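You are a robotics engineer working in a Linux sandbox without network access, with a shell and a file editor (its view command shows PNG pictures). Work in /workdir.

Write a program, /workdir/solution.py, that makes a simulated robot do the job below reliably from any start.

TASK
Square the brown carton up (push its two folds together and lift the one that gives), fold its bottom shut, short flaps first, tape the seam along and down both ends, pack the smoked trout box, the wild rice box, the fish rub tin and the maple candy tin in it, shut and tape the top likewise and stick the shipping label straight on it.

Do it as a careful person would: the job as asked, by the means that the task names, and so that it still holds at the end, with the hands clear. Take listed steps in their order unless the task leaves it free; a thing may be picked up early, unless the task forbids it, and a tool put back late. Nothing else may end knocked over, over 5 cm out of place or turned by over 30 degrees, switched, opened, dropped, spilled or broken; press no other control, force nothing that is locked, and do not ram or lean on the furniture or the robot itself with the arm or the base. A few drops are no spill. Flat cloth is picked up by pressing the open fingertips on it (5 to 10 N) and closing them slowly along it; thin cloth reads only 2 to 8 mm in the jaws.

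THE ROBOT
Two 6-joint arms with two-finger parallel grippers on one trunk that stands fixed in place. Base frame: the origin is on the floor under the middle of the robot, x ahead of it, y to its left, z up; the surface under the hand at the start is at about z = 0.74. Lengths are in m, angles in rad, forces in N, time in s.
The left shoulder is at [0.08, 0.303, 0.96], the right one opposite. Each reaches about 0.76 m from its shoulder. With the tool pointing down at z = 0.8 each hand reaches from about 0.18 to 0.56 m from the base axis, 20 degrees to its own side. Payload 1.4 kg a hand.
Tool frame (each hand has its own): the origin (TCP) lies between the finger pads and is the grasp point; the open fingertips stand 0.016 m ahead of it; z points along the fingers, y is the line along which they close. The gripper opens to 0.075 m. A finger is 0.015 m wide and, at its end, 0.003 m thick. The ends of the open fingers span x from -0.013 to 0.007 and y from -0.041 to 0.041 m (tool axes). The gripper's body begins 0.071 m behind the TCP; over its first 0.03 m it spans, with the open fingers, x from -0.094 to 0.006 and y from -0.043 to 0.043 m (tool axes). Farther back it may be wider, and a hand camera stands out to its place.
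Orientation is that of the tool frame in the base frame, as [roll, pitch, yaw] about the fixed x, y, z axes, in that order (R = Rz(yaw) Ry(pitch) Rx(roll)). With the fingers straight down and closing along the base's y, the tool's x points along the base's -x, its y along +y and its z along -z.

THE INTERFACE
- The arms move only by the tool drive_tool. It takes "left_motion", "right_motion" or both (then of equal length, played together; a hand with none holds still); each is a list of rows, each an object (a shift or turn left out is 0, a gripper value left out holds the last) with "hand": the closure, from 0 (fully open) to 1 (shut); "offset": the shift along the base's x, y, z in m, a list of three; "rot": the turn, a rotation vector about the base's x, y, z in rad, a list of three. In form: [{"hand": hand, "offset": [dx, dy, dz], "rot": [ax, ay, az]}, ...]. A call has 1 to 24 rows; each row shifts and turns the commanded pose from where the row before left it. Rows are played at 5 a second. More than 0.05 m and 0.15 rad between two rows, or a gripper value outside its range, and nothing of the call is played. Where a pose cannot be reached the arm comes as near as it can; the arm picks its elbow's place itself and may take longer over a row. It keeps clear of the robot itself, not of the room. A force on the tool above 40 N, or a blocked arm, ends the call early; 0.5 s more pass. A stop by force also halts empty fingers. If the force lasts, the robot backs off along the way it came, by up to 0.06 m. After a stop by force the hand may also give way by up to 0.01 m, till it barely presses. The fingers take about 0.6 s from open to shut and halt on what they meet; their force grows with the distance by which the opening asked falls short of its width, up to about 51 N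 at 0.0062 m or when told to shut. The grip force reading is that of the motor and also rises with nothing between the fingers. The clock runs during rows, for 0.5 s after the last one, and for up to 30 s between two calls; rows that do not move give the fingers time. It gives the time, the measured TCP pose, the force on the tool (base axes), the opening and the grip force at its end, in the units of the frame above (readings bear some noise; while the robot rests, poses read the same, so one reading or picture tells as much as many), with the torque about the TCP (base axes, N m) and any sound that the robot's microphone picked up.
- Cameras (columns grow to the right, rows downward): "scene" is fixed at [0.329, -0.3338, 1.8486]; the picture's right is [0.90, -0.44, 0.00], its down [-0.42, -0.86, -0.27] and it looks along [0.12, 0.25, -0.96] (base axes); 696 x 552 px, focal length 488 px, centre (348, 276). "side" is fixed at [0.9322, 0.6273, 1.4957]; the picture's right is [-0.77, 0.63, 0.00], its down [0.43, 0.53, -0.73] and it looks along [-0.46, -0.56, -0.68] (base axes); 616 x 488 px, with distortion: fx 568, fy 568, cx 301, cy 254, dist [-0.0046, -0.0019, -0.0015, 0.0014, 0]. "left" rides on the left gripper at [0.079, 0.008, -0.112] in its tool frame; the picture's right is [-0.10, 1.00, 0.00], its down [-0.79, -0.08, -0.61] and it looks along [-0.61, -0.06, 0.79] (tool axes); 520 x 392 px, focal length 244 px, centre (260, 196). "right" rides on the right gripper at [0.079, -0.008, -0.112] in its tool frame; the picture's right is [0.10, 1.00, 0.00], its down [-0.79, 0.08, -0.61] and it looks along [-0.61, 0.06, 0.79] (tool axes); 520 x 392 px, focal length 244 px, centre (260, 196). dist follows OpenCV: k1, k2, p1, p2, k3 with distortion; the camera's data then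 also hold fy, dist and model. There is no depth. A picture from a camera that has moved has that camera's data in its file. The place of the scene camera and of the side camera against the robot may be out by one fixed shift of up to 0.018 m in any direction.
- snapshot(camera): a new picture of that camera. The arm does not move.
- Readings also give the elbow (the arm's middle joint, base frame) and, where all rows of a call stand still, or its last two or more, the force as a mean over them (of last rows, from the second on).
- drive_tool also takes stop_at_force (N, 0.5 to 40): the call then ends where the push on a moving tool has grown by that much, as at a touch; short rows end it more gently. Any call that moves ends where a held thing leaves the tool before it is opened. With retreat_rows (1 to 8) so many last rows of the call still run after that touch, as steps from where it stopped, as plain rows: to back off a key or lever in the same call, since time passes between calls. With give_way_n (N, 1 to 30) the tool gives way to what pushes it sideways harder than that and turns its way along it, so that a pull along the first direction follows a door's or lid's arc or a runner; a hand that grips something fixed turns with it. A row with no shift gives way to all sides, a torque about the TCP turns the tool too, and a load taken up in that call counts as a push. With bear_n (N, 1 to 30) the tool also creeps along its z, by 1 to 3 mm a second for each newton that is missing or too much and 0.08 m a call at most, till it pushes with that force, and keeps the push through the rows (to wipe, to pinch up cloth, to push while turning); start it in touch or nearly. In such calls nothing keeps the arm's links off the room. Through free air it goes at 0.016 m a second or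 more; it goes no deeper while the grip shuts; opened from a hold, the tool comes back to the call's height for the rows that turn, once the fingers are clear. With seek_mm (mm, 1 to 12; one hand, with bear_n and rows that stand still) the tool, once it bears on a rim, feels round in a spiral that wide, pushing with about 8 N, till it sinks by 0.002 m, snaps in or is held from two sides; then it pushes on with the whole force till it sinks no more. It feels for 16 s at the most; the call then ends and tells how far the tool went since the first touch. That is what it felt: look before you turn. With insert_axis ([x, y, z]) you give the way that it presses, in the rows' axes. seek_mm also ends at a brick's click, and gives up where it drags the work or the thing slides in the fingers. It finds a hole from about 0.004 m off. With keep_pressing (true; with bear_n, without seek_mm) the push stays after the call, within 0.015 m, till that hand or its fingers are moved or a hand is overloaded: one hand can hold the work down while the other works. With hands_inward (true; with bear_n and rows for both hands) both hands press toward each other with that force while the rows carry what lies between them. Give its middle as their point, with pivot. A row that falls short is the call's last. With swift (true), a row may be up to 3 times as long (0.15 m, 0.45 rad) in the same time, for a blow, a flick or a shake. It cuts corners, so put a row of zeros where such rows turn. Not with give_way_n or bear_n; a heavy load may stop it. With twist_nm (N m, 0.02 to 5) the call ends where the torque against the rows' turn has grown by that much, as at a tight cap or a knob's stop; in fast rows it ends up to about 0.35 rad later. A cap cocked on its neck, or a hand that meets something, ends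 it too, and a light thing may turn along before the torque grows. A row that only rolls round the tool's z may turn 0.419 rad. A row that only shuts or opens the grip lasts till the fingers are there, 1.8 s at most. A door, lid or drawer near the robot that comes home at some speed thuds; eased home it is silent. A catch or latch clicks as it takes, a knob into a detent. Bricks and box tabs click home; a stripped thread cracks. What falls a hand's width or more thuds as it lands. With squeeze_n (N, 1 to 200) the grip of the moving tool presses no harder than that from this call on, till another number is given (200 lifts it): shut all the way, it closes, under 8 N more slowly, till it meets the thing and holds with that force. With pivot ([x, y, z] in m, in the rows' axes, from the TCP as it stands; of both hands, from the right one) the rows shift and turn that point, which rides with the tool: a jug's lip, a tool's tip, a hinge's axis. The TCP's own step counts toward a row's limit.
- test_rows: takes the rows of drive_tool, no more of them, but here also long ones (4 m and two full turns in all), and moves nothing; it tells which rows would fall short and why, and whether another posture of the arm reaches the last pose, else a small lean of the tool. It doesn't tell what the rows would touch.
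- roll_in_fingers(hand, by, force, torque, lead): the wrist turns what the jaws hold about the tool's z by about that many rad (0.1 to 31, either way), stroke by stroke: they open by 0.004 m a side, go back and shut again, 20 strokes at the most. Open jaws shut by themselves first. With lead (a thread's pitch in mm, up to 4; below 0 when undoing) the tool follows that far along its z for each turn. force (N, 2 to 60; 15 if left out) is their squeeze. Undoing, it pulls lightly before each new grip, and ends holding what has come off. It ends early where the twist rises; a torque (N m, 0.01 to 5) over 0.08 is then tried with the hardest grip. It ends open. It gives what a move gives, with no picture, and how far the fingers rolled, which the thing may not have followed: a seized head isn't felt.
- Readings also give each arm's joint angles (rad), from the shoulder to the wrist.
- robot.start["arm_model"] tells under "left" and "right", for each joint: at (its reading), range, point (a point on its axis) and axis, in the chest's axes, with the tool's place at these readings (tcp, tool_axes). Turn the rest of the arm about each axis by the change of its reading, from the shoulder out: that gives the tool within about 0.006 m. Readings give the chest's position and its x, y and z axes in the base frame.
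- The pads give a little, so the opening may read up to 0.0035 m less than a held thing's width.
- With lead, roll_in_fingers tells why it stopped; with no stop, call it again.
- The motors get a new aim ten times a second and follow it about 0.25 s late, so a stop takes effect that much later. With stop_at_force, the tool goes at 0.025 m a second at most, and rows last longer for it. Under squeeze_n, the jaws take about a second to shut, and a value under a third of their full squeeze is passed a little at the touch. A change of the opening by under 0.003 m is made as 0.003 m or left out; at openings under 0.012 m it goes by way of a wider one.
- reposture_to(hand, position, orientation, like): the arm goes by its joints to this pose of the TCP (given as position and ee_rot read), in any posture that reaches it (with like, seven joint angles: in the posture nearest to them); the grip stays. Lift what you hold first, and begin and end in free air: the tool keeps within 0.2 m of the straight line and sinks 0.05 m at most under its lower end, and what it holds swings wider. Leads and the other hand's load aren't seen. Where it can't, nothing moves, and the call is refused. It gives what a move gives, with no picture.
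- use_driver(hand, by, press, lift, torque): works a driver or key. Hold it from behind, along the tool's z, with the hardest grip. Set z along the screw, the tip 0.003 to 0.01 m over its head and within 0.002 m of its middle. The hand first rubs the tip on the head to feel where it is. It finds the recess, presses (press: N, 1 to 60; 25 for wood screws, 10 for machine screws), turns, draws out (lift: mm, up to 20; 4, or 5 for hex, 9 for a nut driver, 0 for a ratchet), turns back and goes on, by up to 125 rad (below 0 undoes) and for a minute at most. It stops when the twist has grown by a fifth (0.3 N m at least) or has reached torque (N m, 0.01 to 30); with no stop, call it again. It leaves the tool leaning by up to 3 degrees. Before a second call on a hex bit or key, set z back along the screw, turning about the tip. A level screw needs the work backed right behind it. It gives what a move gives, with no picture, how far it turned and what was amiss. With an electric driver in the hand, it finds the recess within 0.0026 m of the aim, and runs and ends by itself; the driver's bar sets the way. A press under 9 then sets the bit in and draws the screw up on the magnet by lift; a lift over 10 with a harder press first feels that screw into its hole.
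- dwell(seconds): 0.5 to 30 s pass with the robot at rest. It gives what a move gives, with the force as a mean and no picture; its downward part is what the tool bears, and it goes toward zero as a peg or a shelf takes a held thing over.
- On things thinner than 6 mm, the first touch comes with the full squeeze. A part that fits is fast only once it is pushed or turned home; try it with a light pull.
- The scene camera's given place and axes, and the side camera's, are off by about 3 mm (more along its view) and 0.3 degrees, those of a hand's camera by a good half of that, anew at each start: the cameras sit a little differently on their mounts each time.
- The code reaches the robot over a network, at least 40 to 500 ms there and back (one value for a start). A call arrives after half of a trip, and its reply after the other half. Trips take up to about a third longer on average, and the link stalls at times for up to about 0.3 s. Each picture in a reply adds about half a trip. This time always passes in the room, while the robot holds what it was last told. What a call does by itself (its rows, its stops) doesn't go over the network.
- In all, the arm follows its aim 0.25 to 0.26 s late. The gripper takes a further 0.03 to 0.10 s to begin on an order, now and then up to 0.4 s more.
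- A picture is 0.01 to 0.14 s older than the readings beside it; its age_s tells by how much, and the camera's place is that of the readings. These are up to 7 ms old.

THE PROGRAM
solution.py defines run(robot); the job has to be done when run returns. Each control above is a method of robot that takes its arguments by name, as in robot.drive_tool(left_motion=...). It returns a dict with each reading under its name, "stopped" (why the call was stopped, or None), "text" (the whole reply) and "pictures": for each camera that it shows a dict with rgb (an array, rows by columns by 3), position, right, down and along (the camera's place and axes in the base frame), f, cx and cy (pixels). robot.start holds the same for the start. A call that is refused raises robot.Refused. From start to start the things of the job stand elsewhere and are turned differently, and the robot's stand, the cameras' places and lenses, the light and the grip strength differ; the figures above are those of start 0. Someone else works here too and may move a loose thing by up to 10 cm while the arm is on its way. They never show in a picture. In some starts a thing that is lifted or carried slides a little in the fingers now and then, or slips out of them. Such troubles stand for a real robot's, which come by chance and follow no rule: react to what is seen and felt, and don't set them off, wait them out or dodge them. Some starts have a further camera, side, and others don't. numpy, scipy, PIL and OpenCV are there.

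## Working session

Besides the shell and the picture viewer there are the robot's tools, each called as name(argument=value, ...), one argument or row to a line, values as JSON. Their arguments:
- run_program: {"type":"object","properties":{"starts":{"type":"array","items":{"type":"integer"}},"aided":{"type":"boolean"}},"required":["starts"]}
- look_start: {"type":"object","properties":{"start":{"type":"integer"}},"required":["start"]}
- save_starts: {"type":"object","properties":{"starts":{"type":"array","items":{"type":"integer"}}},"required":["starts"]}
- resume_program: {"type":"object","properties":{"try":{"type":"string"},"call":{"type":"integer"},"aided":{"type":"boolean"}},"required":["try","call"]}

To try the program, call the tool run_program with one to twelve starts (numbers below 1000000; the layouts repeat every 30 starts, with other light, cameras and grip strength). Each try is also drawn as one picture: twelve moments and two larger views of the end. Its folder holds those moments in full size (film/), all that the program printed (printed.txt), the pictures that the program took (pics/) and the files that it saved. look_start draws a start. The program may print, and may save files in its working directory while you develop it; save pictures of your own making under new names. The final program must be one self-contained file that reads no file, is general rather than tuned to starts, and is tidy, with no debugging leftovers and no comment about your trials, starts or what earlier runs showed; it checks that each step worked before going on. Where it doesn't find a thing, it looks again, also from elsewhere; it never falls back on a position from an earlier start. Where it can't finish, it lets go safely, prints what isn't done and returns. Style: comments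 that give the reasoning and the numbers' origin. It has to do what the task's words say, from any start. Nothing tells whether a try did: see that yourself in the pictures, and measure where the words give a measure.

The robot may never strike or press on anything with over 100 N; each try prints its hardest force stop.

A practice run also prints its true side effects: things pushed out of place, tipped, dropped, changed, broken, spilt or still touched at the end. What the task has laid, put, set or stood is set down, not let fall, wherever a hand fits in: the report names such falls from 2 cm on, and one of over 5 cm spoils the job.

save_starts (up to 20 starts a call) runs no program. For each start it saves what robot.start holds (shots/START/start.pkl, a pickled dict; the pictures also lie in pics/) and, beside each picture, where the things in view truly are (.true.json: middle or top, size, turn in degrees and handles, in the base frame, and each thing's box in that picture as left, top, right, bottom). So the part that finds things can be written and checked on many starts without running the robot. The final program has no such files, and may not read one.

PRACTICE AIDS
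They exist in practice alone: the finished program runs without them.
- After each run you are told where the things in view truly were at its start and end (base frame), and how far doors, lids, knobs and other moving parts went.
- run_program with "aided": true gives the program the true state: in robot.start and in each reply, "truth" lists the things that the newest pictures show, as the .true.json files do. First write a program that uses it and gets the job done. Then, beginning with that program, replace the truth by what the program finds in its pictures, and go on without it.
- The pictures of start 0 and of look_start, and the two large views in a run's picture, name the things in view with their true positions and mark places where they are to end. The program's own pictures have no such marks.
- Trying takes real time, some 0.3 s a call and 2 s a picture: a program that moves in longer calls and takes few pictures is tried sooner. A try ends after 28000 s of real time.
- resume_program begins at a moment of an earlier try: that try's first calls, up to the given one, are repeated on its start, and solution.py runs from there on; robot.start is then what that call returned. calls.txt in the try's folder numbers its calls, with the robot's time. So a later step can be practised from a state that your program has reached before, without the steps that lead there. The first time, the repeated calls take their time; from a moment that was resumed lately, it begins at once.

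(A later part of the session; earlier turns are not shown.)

```bash
cd /workdir && ls && cat lib.py core.py
```

```text
__pycache__
cam.py
core.py
crop.py
fl.py
ident.py
l.txt
last
lay.py
lib.py
mont.py
pics
r.txt
runs
search.py
search2.py
search3.py
shots
solution.py
src
st.py
start0
truth0.pkl
v
import numpy as np, cv2, json, os, pickle
from scipy.spatial.transform import Rotation as Rot
np.set_printoptions(precision=4,suppress=True,linewidth=160)
D=np.pi/180
def log(*a):
    with open('log.txt','a') as f: print(*a,file=f)
X,Y,Z=np.eye(3)
def V(*a): return np.array(a,float)
def unit(v): v=np.asarray(v,float); return v/np.linalg.norm(v)
def rot(axis,a): return Rot.from_rotvec(np.asarray(axis,float)*a).as_matrix()
def rvec(R): return Rot.from_matrix(R).as_rotvec()
def frame(z,x=None,y=None):
    z=unit(z)
    if x is not None:
        x=np.asarray(x,float); x=unit(x-z*(x@z)); y=np.cross(z,x)
    else:
        y=np.asarray(y,float); y=unit(y-z*(y@z)); x=np.cross(y,z)
    return np.stack([x,y,z],1)
DOWN=frame(-Z,x=-X)
def down(yaw=0,pitch=0,roll=0):
    """yaw about z; pitch>0 fingers lean forward (away along the yawed x); roll>0 fingers lean to the left"""
    return rot(Z,yaw*D)@rot(X,roll*D)@rot(Y,-pitch*D)@DOWN
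R0=V([0,0,1],[0,1,0],[-1,0,0])
SIDE={'left':1,'right':-1}
LO=V(-2.5,-1.536,-1.536,-1.536,-1.536,-2.059); HI=V(2.5,2.059,1.483,1.536,1.536,2.059)
def canon(h,q):
    s=SIDE[h]; return V(-s*q[0],q[1],q[3]-np.pi/2,q[4],s*(q[5]-np.pi/2),-s*q[6])
def uncanon(h,a):
    s=SIDE[h]; return [-s*a[0],a[1],0.0,a[2]+np.pi/2,a[3],s*a[4]+np.pi/2,-s*a[5]]
def fk(h,a,full=False):
    R=rot(Z,a[0]); S=V(.06,.3*SIDE[h],.96)+R@V(.02,0,0)
    R=R@rot(Y,a[1]); E=S+R@V(0,0,.264)
    R=R@rot(Y,a[2]); F=E+R@V(.245,0,.06)
    R=R@rot(Y,a[3]); W=F+R@V(.074,0,0)
    R=R@rot(Z,a[4])@rot(X,a[5])@R0
    P=W+R@V(.044,0,.1663)
    return (P,R,S,E,F,W) if full else (P,R)
def wrap(a): return (a+np.pi)%(2*np.pi)-np.pi
def ik(h,P,R):
    """returns canonical joints, margin (rad; <0 = out of range)"""
    W=P-R@V(.044,0,.1663)-V(.06,.3*SIDE[h],.96)
    a1=np.arctan2(W[1],W[0]); M=rot(Z,-a1)@R@R0.T
    a5=np.arcsin(np.clip(M[1,0],-1,1)); p=np.arctan2(-M[2,0],M[0,0]); a6=np.arctan2(-M[1,2],M[1,1])
    r=np.hypot(W[0],W[1])-.02-.074*np.cos(p); z=W[2]+.074*np.sin(p)
    l1,l2=.264,np.hypot(.245,.06); d=np.hypot(r,z)
    c=(d*d-l1*l1-l2*l2)/(2*l1*l2); e=np.arccos(np.clip(c,-1,1))
    a2=np.arctan2(r,z)-np.arctan2(l2*np.sin(e),l1+l2*np.cos(e)); a3=e-np.arctan2(.245,.06)
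    a=V(a1,a2,a3,wrap(p-a2-a3),a5,a6)
    m=min((a-LO).min(),(HI-a).min(),e-.25 if c<1 else -.25-(c-1))
    return a,m
def project(c,P):
    d=np.asarray(P,float)-c['position']
    z=d@c['along']; x=d@c['right']/z; y=d@c['down']/z
    if 'dist' in c:
        k1,k2,p1,p2,k3=c['dist']; r2=x*x+y*y; k=1+k1*r2+k2*r2*r2+k3*r2**3
        x,y=x*k+2*p1*x*y+p2*(r2+2*x*x), y*k+p1*(r2+2*y*y)+2*p2*x*y
    return np.stack([c['cx']+c['f']*x,c['cy']+c.get('fy',c['f'])*y],-1)
def ray(c,uv):
    uv=np.asarray(uv,float)
    return c['along']+((uv[...,0]-c['cx'])/c['f'])[...,None]*c['right']+((uv[...,1]-c['cy'])/c.get('fy',c['f']))[...,None]*c['down']
def onz(c,uv,z):
    r=ray(c,uv); return c['position']+r*((z-c['position'][2])/r[...,2])[...,None]
def loadpic(path):
    c=json.load(open(path.replace('.png','.json')))
    c={k:(np.array(v) if isinstance(v,list) else v) for k,v in c.items()}
    c['rgb']=cv2.imread(path)[:,:,::-1].copy()
    return c
class Bot:
    def __init__(s,robot,state=None):
        s.robot=robot; s.r=robot.start; s.truth={}; s.n=0
        s.cmd={h:s.pose(h) for h in SIDE}; s.note(robot.start)
        if state:
            st=pickle.load(open(state,'rb')); s.cmd=st['cmd']; s.n=st['n']; s.mem=st.get('mem',{})
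        else: s.mem={}
    def save(s,name=None):
        pickle.dump({'cmd':s.cmd,'n':s.n,'mem':s.mem,'truth':s.truth,'r':{k:v for k,v in s.r.items() if k.startswith(('left','right','time'))}},open(name or 'state_%03d.pkl'%s.n,'wb'))
    def note(s,r):
        for t in r.get('truth',[]): s.truth[t['name'].replace('brown carton ','')]=t
    def pose(s,h): return V(*s.r[h+'_position']),Rot.from_euler('xyz',s.r[h+'_ee_rot']).as_matrix()
    def force(s,h): return V(*s.r[h+'_contact_force'])
    def width(s,h): return s.r[h+'_grip_width']
    def call(s,name,**k):
        r=getattr(s.robot,name)(**k); s.n+=1; s.note(r)
        if 'time' in r: s.r=r
        return r
    def snap(s,cam):
        r=s.call('snapshot',camera=cam); s.save(); return r['pictures'][cam]
    def play(s,paths,**k):
        """paths: {hand:[(P,R,grip or None),...]} of equal length, one entry a row"""
        n=len(next(iter(paths.values())))
        for h,p in paths.items():
            w=min((ik(h,P,R)[1],i) for i,(P,R,g) in enumerate(p))
            if w[0]<0: log('  !ik',h,w,ik(h,*p[w[1]][:2])[0])
        for i0 in range(0,n,24):
            args={}
            for h,p in paths.items():
                rows=[];P0,Q0=s.cmd[h]
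                for P,R,g in p[i0:i0+24]:
                    row={'offset':[float(v) for v in P-P0],'rot':[float(v) for v in rvec(R@Q0.T)]}
                    if g is not None: row['hand']=float(g)
                    rows.append(row);P0,Q0=P,R
                s.cmd[h]=(P0,Q0); args[h+'_motion']=rows
            r=s.call('drive_tool',**args,**k)
            extra=[l for l in r['text'].split('\n') if not l.startswith(('time','left_','right_','chest','stops so far','left joints','right joints'))]
            if extra: log('  >>',extra)
            if r['stopped'] or 'out of reach' in r['text']:
                log('  STOP',r['stopped'])
                for h in paths: s.cmd[h]=s.pose(h)
                s.save(); return r['stopped'] or 'short'
            s.save()
    def go(s,left=None,right=None,step=.04,turn=.14,**k):
        """each of left/right: list of waypoints (P,R,grip); None keeps; both advance together"""
        W={h:(w if isinstance(w,list) else [w]) for h,w in (('left',left),('right',right)) if w is not None}
        cur={h:s.cmd[h] for h in W}; paths={h:[] for h in W}
        for i in range(max(map(len,W.values()))):
            nxt={};n=1
            for h,w in W.items():
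                e=tuple(w[i] if i<len(w) and w[i] is not None else ())+(None,)*3
                P=cur[h][0] if e[0] is None else np.asarray(e[0],float); R=cur[h][1] if e[1] is None else e[1]
                nxt[h]=(P,R,e[2]); n=max(n,int(np.ceil(np.linalg.norm(P-cur[h][0])/step-1e-6)),int(np.ceil(np.linalg.norm(rvec(R@cur[h][1].T))/turn-1e-6)))
            for h,(P,R,g) in nxt.items():
                P0,Q0=cur[h]; w=rvec(R@Q0.T)
                paths[h]+=[(P0+(P-P0)*j/n,rot(w,j/n)@Q0,g) for j in range(1,n+1)]; cur[h]=(P,R)
        return s.play(paths,**k)
    def show(s,tag='',hands=('left','right')):
        o='[%d t=%.0f] %s'%(s.n,s.r['time'],tag)
        for h in hands:
            P,R=s.pose(h); o+=' | %s %s e%s r%s F%s w%.4f'%(h[0],P.round(3),((P-s.cmd[h][0])*1000).round().astype(int),(rvec(R@s.cmd[h][1].T)/D).round().astype(int),s.force(h).round().astype(int),s.width(h))
        log(o)
    def carton(s):
        t=s.truth; c=t.get('brown carton')
        o='   carton %s yaw %s tilt %s z%s'%(c['centre'],c['yaw'],c['tilt'],c['foot_top_z']) if c else ''
        o+=' walls '+' '.join('%s%s'%(w[0],t.get(w+' wall',{}).get('now')) for w in ('left','back','right'))
        for e in ('bottom','top'): o+=' %s '%e+' '.join('%s%s'%(w[0],t.get('%s %s flap'%(w,e),{}).get('now')) for w in ('left','right','front','back'))
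        log(o)
def camat(h,C,target,up):
    """tool pose that puts the hand camera at C looking at target, picture's down opposite to up"""
    s=SIDE[h]; Rc=np.stack([V(-.10*s,1,0),V(-.79,-.08*s,-.61),V(-.61,-.06*s,.79)],1); Rc=frame(Rc[:,2],x=Rc[:,0])
    R=frame(np.asarray(target)-C,y=-np.asarray(up,float))@Rc.T
    return C-R@V(.079,.008*s,-.112),R
def clampR(h,p,lean=55):
    s=SIDE[h]; u=V(np.cos(p*D),0,-np.sin(p*D)); z=-s*Y*np.sin(lean*D)+u*np.cos(lean*D)
    return frame(z,x=s*Y)
def clamp(c,p,half,g=0,lean=55):
    o={}
    for h,s in SIDE.items():
        R=clampR(h,p,lean); o[h]=(c+s*Y*half-R@V(-.013,0,.016),R,g)
    return o
def both(ws): return {h:[w[h] for w in ws] for h in SIDE}

ROLLER=V(.226,-.040,0)
def gunR(m,th):
    th=th*D; xg=-(np.cos(th)*m+np.sin(th)*Z); yg=np.cos(th)*Z-np.sin(th)*m
    return np.stack([xg,yg,np.cross(xg,yg)],1)
def hv(a): return V(np.cos(a*D),np.sin(a*D),0)
def settle(b,n=2,gain=1.,tol=.002,**want):
    """want: hand=(P,R): shift the command till the reading is there"""
    for i in range(n):
        w={}
        for h,(P,R) in want.items():
            p,r=b.pose(h); e=P-p; a=rvec(R@r.T)
            if np.linalg.norm(e)>tol or np.linalg.norm(a)>.025: w[h]=(b.cmd[h][0]+gain*e,rot(a,gain)@b.cmd[h][1])
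        if not w: return
        b.go(**w)
def others(b,skip=('flap','wall','carton','box','tin','inside')):
    for k,t in b.truth.items():
        if not any(w in k for w in skip): log('    ',{a:v for a,v in t.items() if a not in('box',)})
def jac(h,a):
    P,R=fk(h,a); J=np.zeros((6,6))
    for i in range(6):
        p,r=fk(h,a+1e-5*np.eye(6)[i]); J[:,i]=np.r_[p-P,rvec(r@R.T)]/1e-5
    return J
from lib import *
KP=V(80,80,80,10,10,10); FR=V(.0045,.009,.008,.008,.009,.007)
class Hand:
    def __init__(s,name,pose):
        s.name=name; s.P,s.R=pose; s.sent=pose; s.push=np.zeros(3); s.at=V(0,0,.012); s.carry=(0,np.zeros(3)); s.lash=np.zeros(6); s.trim=np.zeros(6)
        s.q=ik(name,*pose)[0]
    def aim(s,P,R,push):
        q,m=ik(s.name,P,R); s.worst=min(s.worst,m)
        s.lash=np.clip(s.lash+(q-s.q)/.002,-1,1); s.q=q; s.P,s.R,s.push=P,R,push
        w,com=s.carry
        W=np.r_[push+w*Z,np.cross(R@s.at,push)+np.cross(R@com,w*Z)]
        c=q+jac(s.name,q).T@W/KP+FR*s.lash+s.trim
        return fk(s.name,np.clip(c,LO+.005,HI-.005))
class Rig(Bot):
    def __init__(s,robot,state=None):
        Bot.__init__(s,robot,state)
        if 'hands' in s.mem: s.h=s.mem['hands']
        else:
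            s.h=s.mem['hands']={h:Hand(h,s.pose(h)) for h in SIDE}
            for h in SIDE: s.h[h].sent=s.cmd[h]
        if state:
            s.truth={**pickle.load(open(state,'rb')).get('truth',{}),**s.truth}
    def move(s,left=None,right=None,step=.03,turn=.11,hold=0,**k):
        """waypoints (P,R,grip,push)"""
        W={h:(w if isinstance(w,list) else [w]) for h,w in (('left',left),('right',right)) if w is not None}
        paths={h:[] for h in W}
        for h in W: s.h[h].worst=9
        for i in range(max(map(len,W.values()))):
            nxt={};n=1
            for h,w in W.items():
                H=s.h[h]; e=tuple(w[i] if i<len(w) and w[i] is not None else ())+(None,)*4
                P=H.P if e[0] is None else np.asarray(e[0],float); R=H.R if e[1] is None else e[1]; F=H.push if e[3] is None else np.asarray(e[3],float)
                nxt[h]=(H.P,H.R,H.push,P,R,F,e[2])
                n=max(n,int(np.ceil(max(np.linalg.norm(P-H.P)/step,np.linalg.norm(rvec(R@H.R.T))/turn,np.linalg.norm(F-H.push)/2)-1e-6)))
            for h,(P0,R0_,F0,P,R,F,g) in nxt.items():
                w=rvec(R@R0_.T)
                paths[h]+=[s.h[h].aim(P0+(P-P0)*j/n,rot(w,j/n)@R0_,F0+(F-F0)*j/n)+(g,) for j in range(1,n+1)]
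        for h in W:
            if s.h[h].worst<0: log('  !! ik',h,s.h[h].worst)
            paths[h]+=paths[h][-1:]*hold
        r=s.rows(paths,**k)
        if r:
            for h in W: s.here(h)
            s.save()
            if not k.get('stop_at_force'): raise Exception('stopped')
        return r
    def rows(s,paths,keep=False,**k):
        import re
        todo=[{h:p[i] for h,p in paths.items()} for i in range(len(next(iter(paths.values()))))]
        while todo:
            args={h+'_motion':[] for h in paths}; cur=dict(s.cmd); used=[]; i=0
            while i<len(todo) and len(used)<24:
                n=max(1,*[int(np.ceil(max(np.linalg.norm(P-cur[h][0])/.049,np.linalg.norm(rvec(R@cur[h][1].T))/.148))) for h,(P,R,g) in todo[i].items()])
                for h,(P,R,g) in todo[i].items():
                    d=(P-cur[h][0])/n; w=rvec(R@cur[h][1].T)/n; row={'offset':d.tolist(),'rot':w.tolist()}
                    if g is not None: row['hand']=float(g)
                    args[h+'_motion'].append(row); cur[h]=(cur[h][0]+d,rot(w,1)@cur[h][1])
                used.append(i); i+=n==1
            r=s.call('drive_tool',**args,**k); s.cmd=cur
            extra=[l for l in r['text'].split('\n') if not l.startswith(('time','left_','right_','chest','stops so far','left joints','right joints'))]
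            if extra: log('  >>',extra)
            if r['stopped'] or 'out of reach' in r['text']:
                for h in paths: s.cmd[h]=s.pose(h)
                if r['stopped'] and 'held thing left' in r['stopped'] and not keep:
                    i=used[int(re.search(r'row (\d+)',r['stopped']).group(1))-1]
                else: s.save(); return r['stopped'] or 'short'
            todo=todo[i:]; s.save()
    def here(s,h):
        H=s.h[h]; H.P,H.R=s.pose(h); H.q=ik(h,H.P,H.R)[0]; H.push=np.zeros(3); H.lash*=0; H.trim*=0
    def settle(s,*hands,n=2,tol=.002):
        for i in range(n):
            w={}
            for h in hands:
                H=s.h[h]; P,R=s.pose(h)
                if np.linalg.norm(P-H.P)<tol and np.linalg.norm(rvec(R@H.R.T))<.015: continue
                e=H.q-ik(h,P,R)[0]; big=abs(e)>.002
                H.lash=np.where(big,np.sign(e),H.lash); H.trim+=np.where(big,.8*e,0); w[h]=[()]
            if not w: return
            s.move(**w)
    def show(s,tag='',hands=('left','right')):
        o='[%d t=%.0f] %s'%(s.n,s.r['time'],tag)
        for h in hands:
            P,R=s.pose(h); H=s.h[h]; o+=' | %s %s e%s r%s F%s w%.4f'%(h[0],P.round(3),((P-H.P)*1000).round().astype(int),(rvec(R@H.R.T)/D).round().astype(int),s.force(h).round().astype(int),s.width(h))
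        log(o)
def tipat(p,R,tip=(-.003,0,.016)): return p-R@V(*tip)
```

```bash
cd /workdir && cat st.py fl.py solution.py; cat last; cat crop.py
```

```text
from core import *
TZ=.74
O=np.zeros(3)
TIP=V(.002,0,.016)
def park(b):
    b.move(left=[(V(.30,.36,.97),down(10,10),None,O)],right=[(V(.30,-.36,.97),down(-10,10),None,O)],step=.045,turn=.14)
def look(b):
    b.snap('scene'); b.snap('side')
def cpose(b):
    c=b.truth['brown carton']; return V(*c['centre'][:2],TZ),c['yaw']+90
def square(b,o,h):
    H=rot(Z,h*D); a=H@Y
    RL=H@down(10,8,-32); RR=H@down(-10,8,25); fl=-Z*2
    for w in (.015,.010,.020):
        g=1-w/.075; tip=V(.002,w/2+.003,.016); z0=(w+.006)*np.sin(25*D)
        def L(d,z,F): return (tipat(o+a*(.113+d)+Z*z,RL,TIP),RL,1,F)
        def Rr(phi,r,F,dz=0): return (tipat(o-a*(.11+r*np.cos(phi*D))+Z*(z0+r*np.sin(phi*D)+dz),RR,tip),RR,g,F)
        b.move(left=[L(.012,.06,O),L(.012,.02,O)],right=[Rr(0,.173,O,.06),Rr(0,.173,O,.02)]); b.settle('left','right')
        b.move(left=[L(.012,0,fl),L(0,0,fl),L(0,0,fl-a*6)],right=[Rr(0,.173,fl),Rr(0,.161,fl),Rr(0,.161,a*6+fl)],step=.008); b.show('push')
        for phi,r,N in ((6,.161,8),(7,.161,13),(7,.161,20),(15,.161,9),(35,.161,7)):
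            b.move(left=[L(0,0,fl-a*N)],right=[Rr(phi,r,a*N+Z*(.6+.06*N))],step=.01); b.show(phi); b.carton()
        if b.truth['left wall']['now']>15: break
        b.move(left=[L(0,0,fl-a*3),L(0,0,fl),L(.012,.02,O)],right=[Rr(0,.161,a*3),Rr(0,.161,O),Rr(0,.173,O,.02)],step=.015)
        o,h=cpose(b)
    else: raise Exception('not opened')
    for phi,r,N in ((60,.155,5),(80,.15,3.5),(100,.148,3)):
        b.move(left=[L(0,0,fl-a*N)],right=[Rr(phi,r,a*N+Z*.5)],step=.012); b.show(phi); b.carton()
    b.move(right=[Rr(106,.150,a*3-Z*3)],step=.01)
    b.move(left=[L(.012,0,O),L(.06,.06,O),L(.14,.18,O)]); b.show(); b.carton()
    for phi in (120,133):
        b.move(right=[Rr(phi,.155,a*2.5-Z*4)],step=.012); b.show(phi); b.carton()
    b.move(right=[Rr(phi,.155,a*2.5-Z*4)],hold=3)
    b.move(right=[Rr(120,.158,a*1.5-Z*2),Rr(105,.16,a*1-Z),Rr(90,.16,O),Rr(75,.162,O),Rr(60,.2,O),Rr(60,.24,O)],step=.015); b.show(); b.carton()
def pinchR(h,e,a,flip):
    return rot(Z,h*D)@rot(Y,e*D)@frame(hv(a),y=flip*Z)
def standpath(o,h,goal,hg,a,flip,yo=-.03):
    """list of (P,R)"""
    def at(E,hh,rho,e,back=0):
        H=rot(Z,hh*D); R=pinchR(hh,e,a,flip)
        return (E+H@(rot(Y,rho*D)@V(-.181,yo,.162)+rot(Y,e*D)@V(-.055,0,0))-back*R[:,2],R)
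    E0=o+hv(h)*.131; E1=goal-hv(hg)*.08-yo*hv(hg+90)*.5
    pre=[at(E0,h,0,28,.06),at(E0,h,0,28)]
    path=[at(E0+(E1-E0)*f+Z*z,h+(hg-h)*f,rho,e) for f,rho,e,z in ((.1,12,40,0),(.25,25,52,0),(.45,40,66,0),(.7,55,78,.002),(1,68,85,.008),(1,68,85,0),(1,76,85,-.001),(1,84,86,-.001),(1,90,87,-.001))]
    post=[at(E1,hg,90,87,.06)]
    return pre,path,post
def tube(b):
    t=b.truth; c=t['brown carton']
    log('   tube',c['centre'],c['yaw'],c['tilt'],'walls',t['left wall']['now'],'ax',t['left wall']['axis'],' B',[t.get(w+' bottom flap',{}).get('now') for w in ('left','right','front','back')],' T',[t.get(w+' top flap',{}).get('now') for w in ('left','right','front','back')])
def standup(b,o,h,goal,hg):
    pre,path,post=standpath(o,h,goal,hg,45,-1)
    P,R=pre[0]
    b.move(right=[(b.h['right'].P+Z*.06,None,0),(P+V(0,-.03,.09),R,0),pre[0]]); b.settle('right')
    b.move(right=[pre[1]],step=.015); b.show('at flap'); tube(b); b.snap('side')
    b.move(right=[(None,None,1)]); b.show('pinch'); tube(b)
    for i,p in enumerate(path):
        b.move(right=[p],step=.02,turn=.08); b.show(i,['right']); tube(b)
        if i in (2,4): b.snap('side')
    b.move(right=[(None,None,.5)]); b.move(right=post); tube(b)
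def tubepose(b):
    t=b.truth; l,r=V(*t['left wall']['centre']),V(*t['right wall']['centre']); c=(l+r)/2; d=l-r
    return V(c[0],c[1],c[2]+.0505),np.arctan2(d[1],d[0])/D-90
def shortflaps(b,c,h,e=.03):
    H=rot(Z,h*D)
    def at(hand,th,r,F=0,gap=0):
        s=SIDE[hand]; R=H@down(-90*s,np.interp(th,(0,15,70),(65,65,30))); u=-s*H@Y
        n=u*np.cos(th*D)-Z*np.sin(th*D); d=u*np.sin(th*D)+Z*np.cos(th*D)
        return (tipat(c-Z*.004-u*(.11+e*.1)-s*e*H@X+d*r-n*(.004+gap),R,V(-.005,0,.016)),R,1,n*F)
    def two(*ks,**k): b.move(**{hd:[at(hd,*a) for a in ks] for hd in SIDE},**k)
    two((0,.06,0,.06),(0,.06,0,.015),step=.04,turn=.14); b.settle('left','right'); b.show('out'); tube(b)
    for th in (3,8,14,20,30,45,70,90,110,125,135):
        two((th,.06,min(th,60)*D*.25/.06),step=.012); b.show(th); tube(b)
        if th in(20,70,135): b.snap('side')
        if abs(b.truth['left wall']['now']-90)>22: return
    b.call('dwell',seconds=3); tube(b)
    two((110,.06,1),(90,.06),(60,.06),(30,.09),step=.015); tube(b)
    b.call('dwell',seconds=5); tube(b)
def shape(b):
    """centre of the upper rim, heading of the long axis - 90, heading of the short walls"""
    c,h=tubepose(b); t=b.truth
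    d=V(*t['back wall']['centre'])-V(*t['brown carton']['centre'])
    return c,h,np.arctan2(d[1],d[0])/D
from st import *
class Flap:
    def __init__(s,c,h,name,hand,t=0,pitch=20):
        """name: left/right (short), near/far (long); t: shift along the hinge towards the hand's own side"""
        s.hand=hand; s.h=h; sd=SIDE[hand]
        s.u=hv(h+{'left':-90,'right':90,'near':0,'far':180}[name]); short=name in SIDE
        s.m=c-s.u*(.11 if short else .0805)+(-Z*.003 if short else hv(h+90)*sd*t)
        s.R=down(h if short else h-90*sd,pitch); s.axis=np.cross(Z,s.u); s.M=.33 if short else .45
    def pinch(s,g,up=0,th=0,r=.063):
        Q=rot(s.axis,th*D); return (s.m+Q@Z*r+Z*up,Q@s.R,g,O)
    def push(s,th,lean,w=.055,r=.058,F=None,up=0):
        Q=rot(s.axis,th*D); R=rot(s.axis,-lean*D)@s.R; n=Q@s.u
        tip=V(0,-np.sign(R[:,1]@s.u)*w/2,.016)
        if F is None: F=min(th,39)/39*s.M/r
        return (tipat(s.m+Q@Z*r-n*.003+Z*up,R,tip),R,1-w/.075,n*F)
def slean(th): return np.interp(th,(0,20,50,100,125),(5,10,20,20,10))
def clamp(f,z,w,out,F=0):
    """outer pad `out` outside the hinge, tips z above it"""
    R=down(f.h,10)
    return (tipat(f.m+f.u*(w/2-out)+Z*z-hv(f.h)*.018,R,V(0,0,.016)),R,1-w/.075,-Z*F)
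def foldshort(b,f,dbg=False):
    hd=f.hand
    b.move(**{hd:[f.push(0,5,r=.062)]})
    path=((15,10,.062,1.5),(30,14,.062,2.5),(45,18,.062,3),(60,20,.062,3),(75,20,.062,3),(90,20,.06,3),(105,18,.058,3.5),(120,12,.056,4))
    b.move(**{hd:[f.push(t,ln,r=r,F=F) for t,ln,r,F in path]},step=.012,hold=8); tube(b)
    b.move(**{hd:[f.push(t,ln,r=.056,F=0) for t,ln in ((100,15),(80,15))]+[f.push(70,10,F=0,up=.03),clamp(f,.045,.075,.014)]},step=.02); b.settle(hd); tube(b)
    b.move(**{hd:[clamp(f,-.0415,.075,.014,3)]},step=.015); b.show('deep',[hd]); tube(b)
    b.move(**{hd:[clamp(f,-.0415,w,o,2) for w,o in ((.06,.011),(.045,.008),(.033,.005),(.0235,.003))]},step=.005); b.show('sq',[hd]); tube(b)
def unclamp(b,f):
    b.move(**{f.hand:[clamp(f,-.04,.045,.008),clamp(f,-.035,.07,.014),clamp(f,.02,.07,.014),clamp(f,.10,.07,.014)]},step=.02)
def recal(b,f):
    """hinge from the pinch reading"""
    P,R=b.pose(f.hand); f.m=f.m+f.u*((P-f.m)@f.u)
import sys; sys.path.insert(0,'/workdir')
from fl import *
def run(robot):
  try:
    b=Rig(robot,'/workdir/runs/042_start0/state_073.pkl')
    c,h,_=shape(b)
    N=Flap(c,h,'near','left',.06,25)
    F=Flap(c,h,'far','right',.06,25)
    for th,f in ((8,4),(14,7),(18,9),(22,11),(30,10),(45,8),(60,8),(75,8),(90,8)):
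        P,Q,g,N_=F.push(th,np.interp(th,(0,60),(-15,0)),r=.062,F=f)
        b.move(right=[(P,Q,g,N_)],left=[(None,None,None,-N_*V(1,1,0)*np.interp(th,(22,60),(.8,.2)))],step=.012); b.show(th); tube(b)
        if th in (22,90): b.snap('side')
        if th>=45 and b.truth['back bottom flap']['now']<25: return
    for th,f in ((0,0),(8,4),(14,7),(20,10),(30,9),(45,8),(60,8),(75,8),(90,8)):
        b.move(left=[N.push(th,np.interp(th,(0,40,90),(5,12,0)),w=.042,r=.06,F=f)],right=[(None,None,None,-Z*9-hv(h)*f*np.cos(th*D)*.4)],step=.012); b.show(th); tube(b)
    b.snap('side')
  except Exception:
    import traceback; log(traceback.format_exc()[-300:])
#!/bin/bash
n=$(ls /workdir/runs | tail -1 | cut -d_ -f1); for d in /workdir/runs/${n}_*; do echo $d; cat $d/log.txt | sed 's/ bottom l.*//' | cut -c1-${1:-220}; cat $d/printed.txt | tail -15; done
import sys,cv2,numpy as np,glob,os
# usage: crop.py run cols scale x0 y0 x1 y1 [pattern ...]
run=sys.argv[1]
run=sorted(glob.glob('/workdir/runs/*'))[-1] if run=='last' else glob.glob('/workdir/runs/%s*'%run)[0]
cols=int(sys.argv[2]); sc=float(sys.argv[3]); x0,y0,x1,y1=map(int,sys.argv[4:8]); pats=sys.argv[8:] or ['*']
fs=[]
for p in pats: fs+=[f for f in sorted(glob.glob(run+'/'+(p if '/' in p else 'pics/'+p)+'.png')) if not os.path.basename(f).startswith('000')]
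ims=[]
for f in fs:
    im=cv2.resize(cv2.imread(f)[y0:y1,x0:x1],None,fx=sc,fy=sc,interpolation=cv2.INTER_CUBIC if sc>1 else cv2.INTER_AREA); cv2.putText(im,os.path.basename(f)[:-4],(3,14),0,.5,(0,255,255),1); ims.append(im)
H=max(i.shape[0] for i in ims);W=max(i.shape[1] for i in ims)
o=np.zeros((H*((len(ims)+cols-1)//cols),W*cols,3),np.uint8)
for k,i in enumerate(ims): o[k//cols*H:k//cols*H+i.shape[0],k%cols*W:k%cols*W+i.shape[1]]=i
cv2.imwrite('/workdir/v/m.png',o); print(run,len(ims),o.shape)
```

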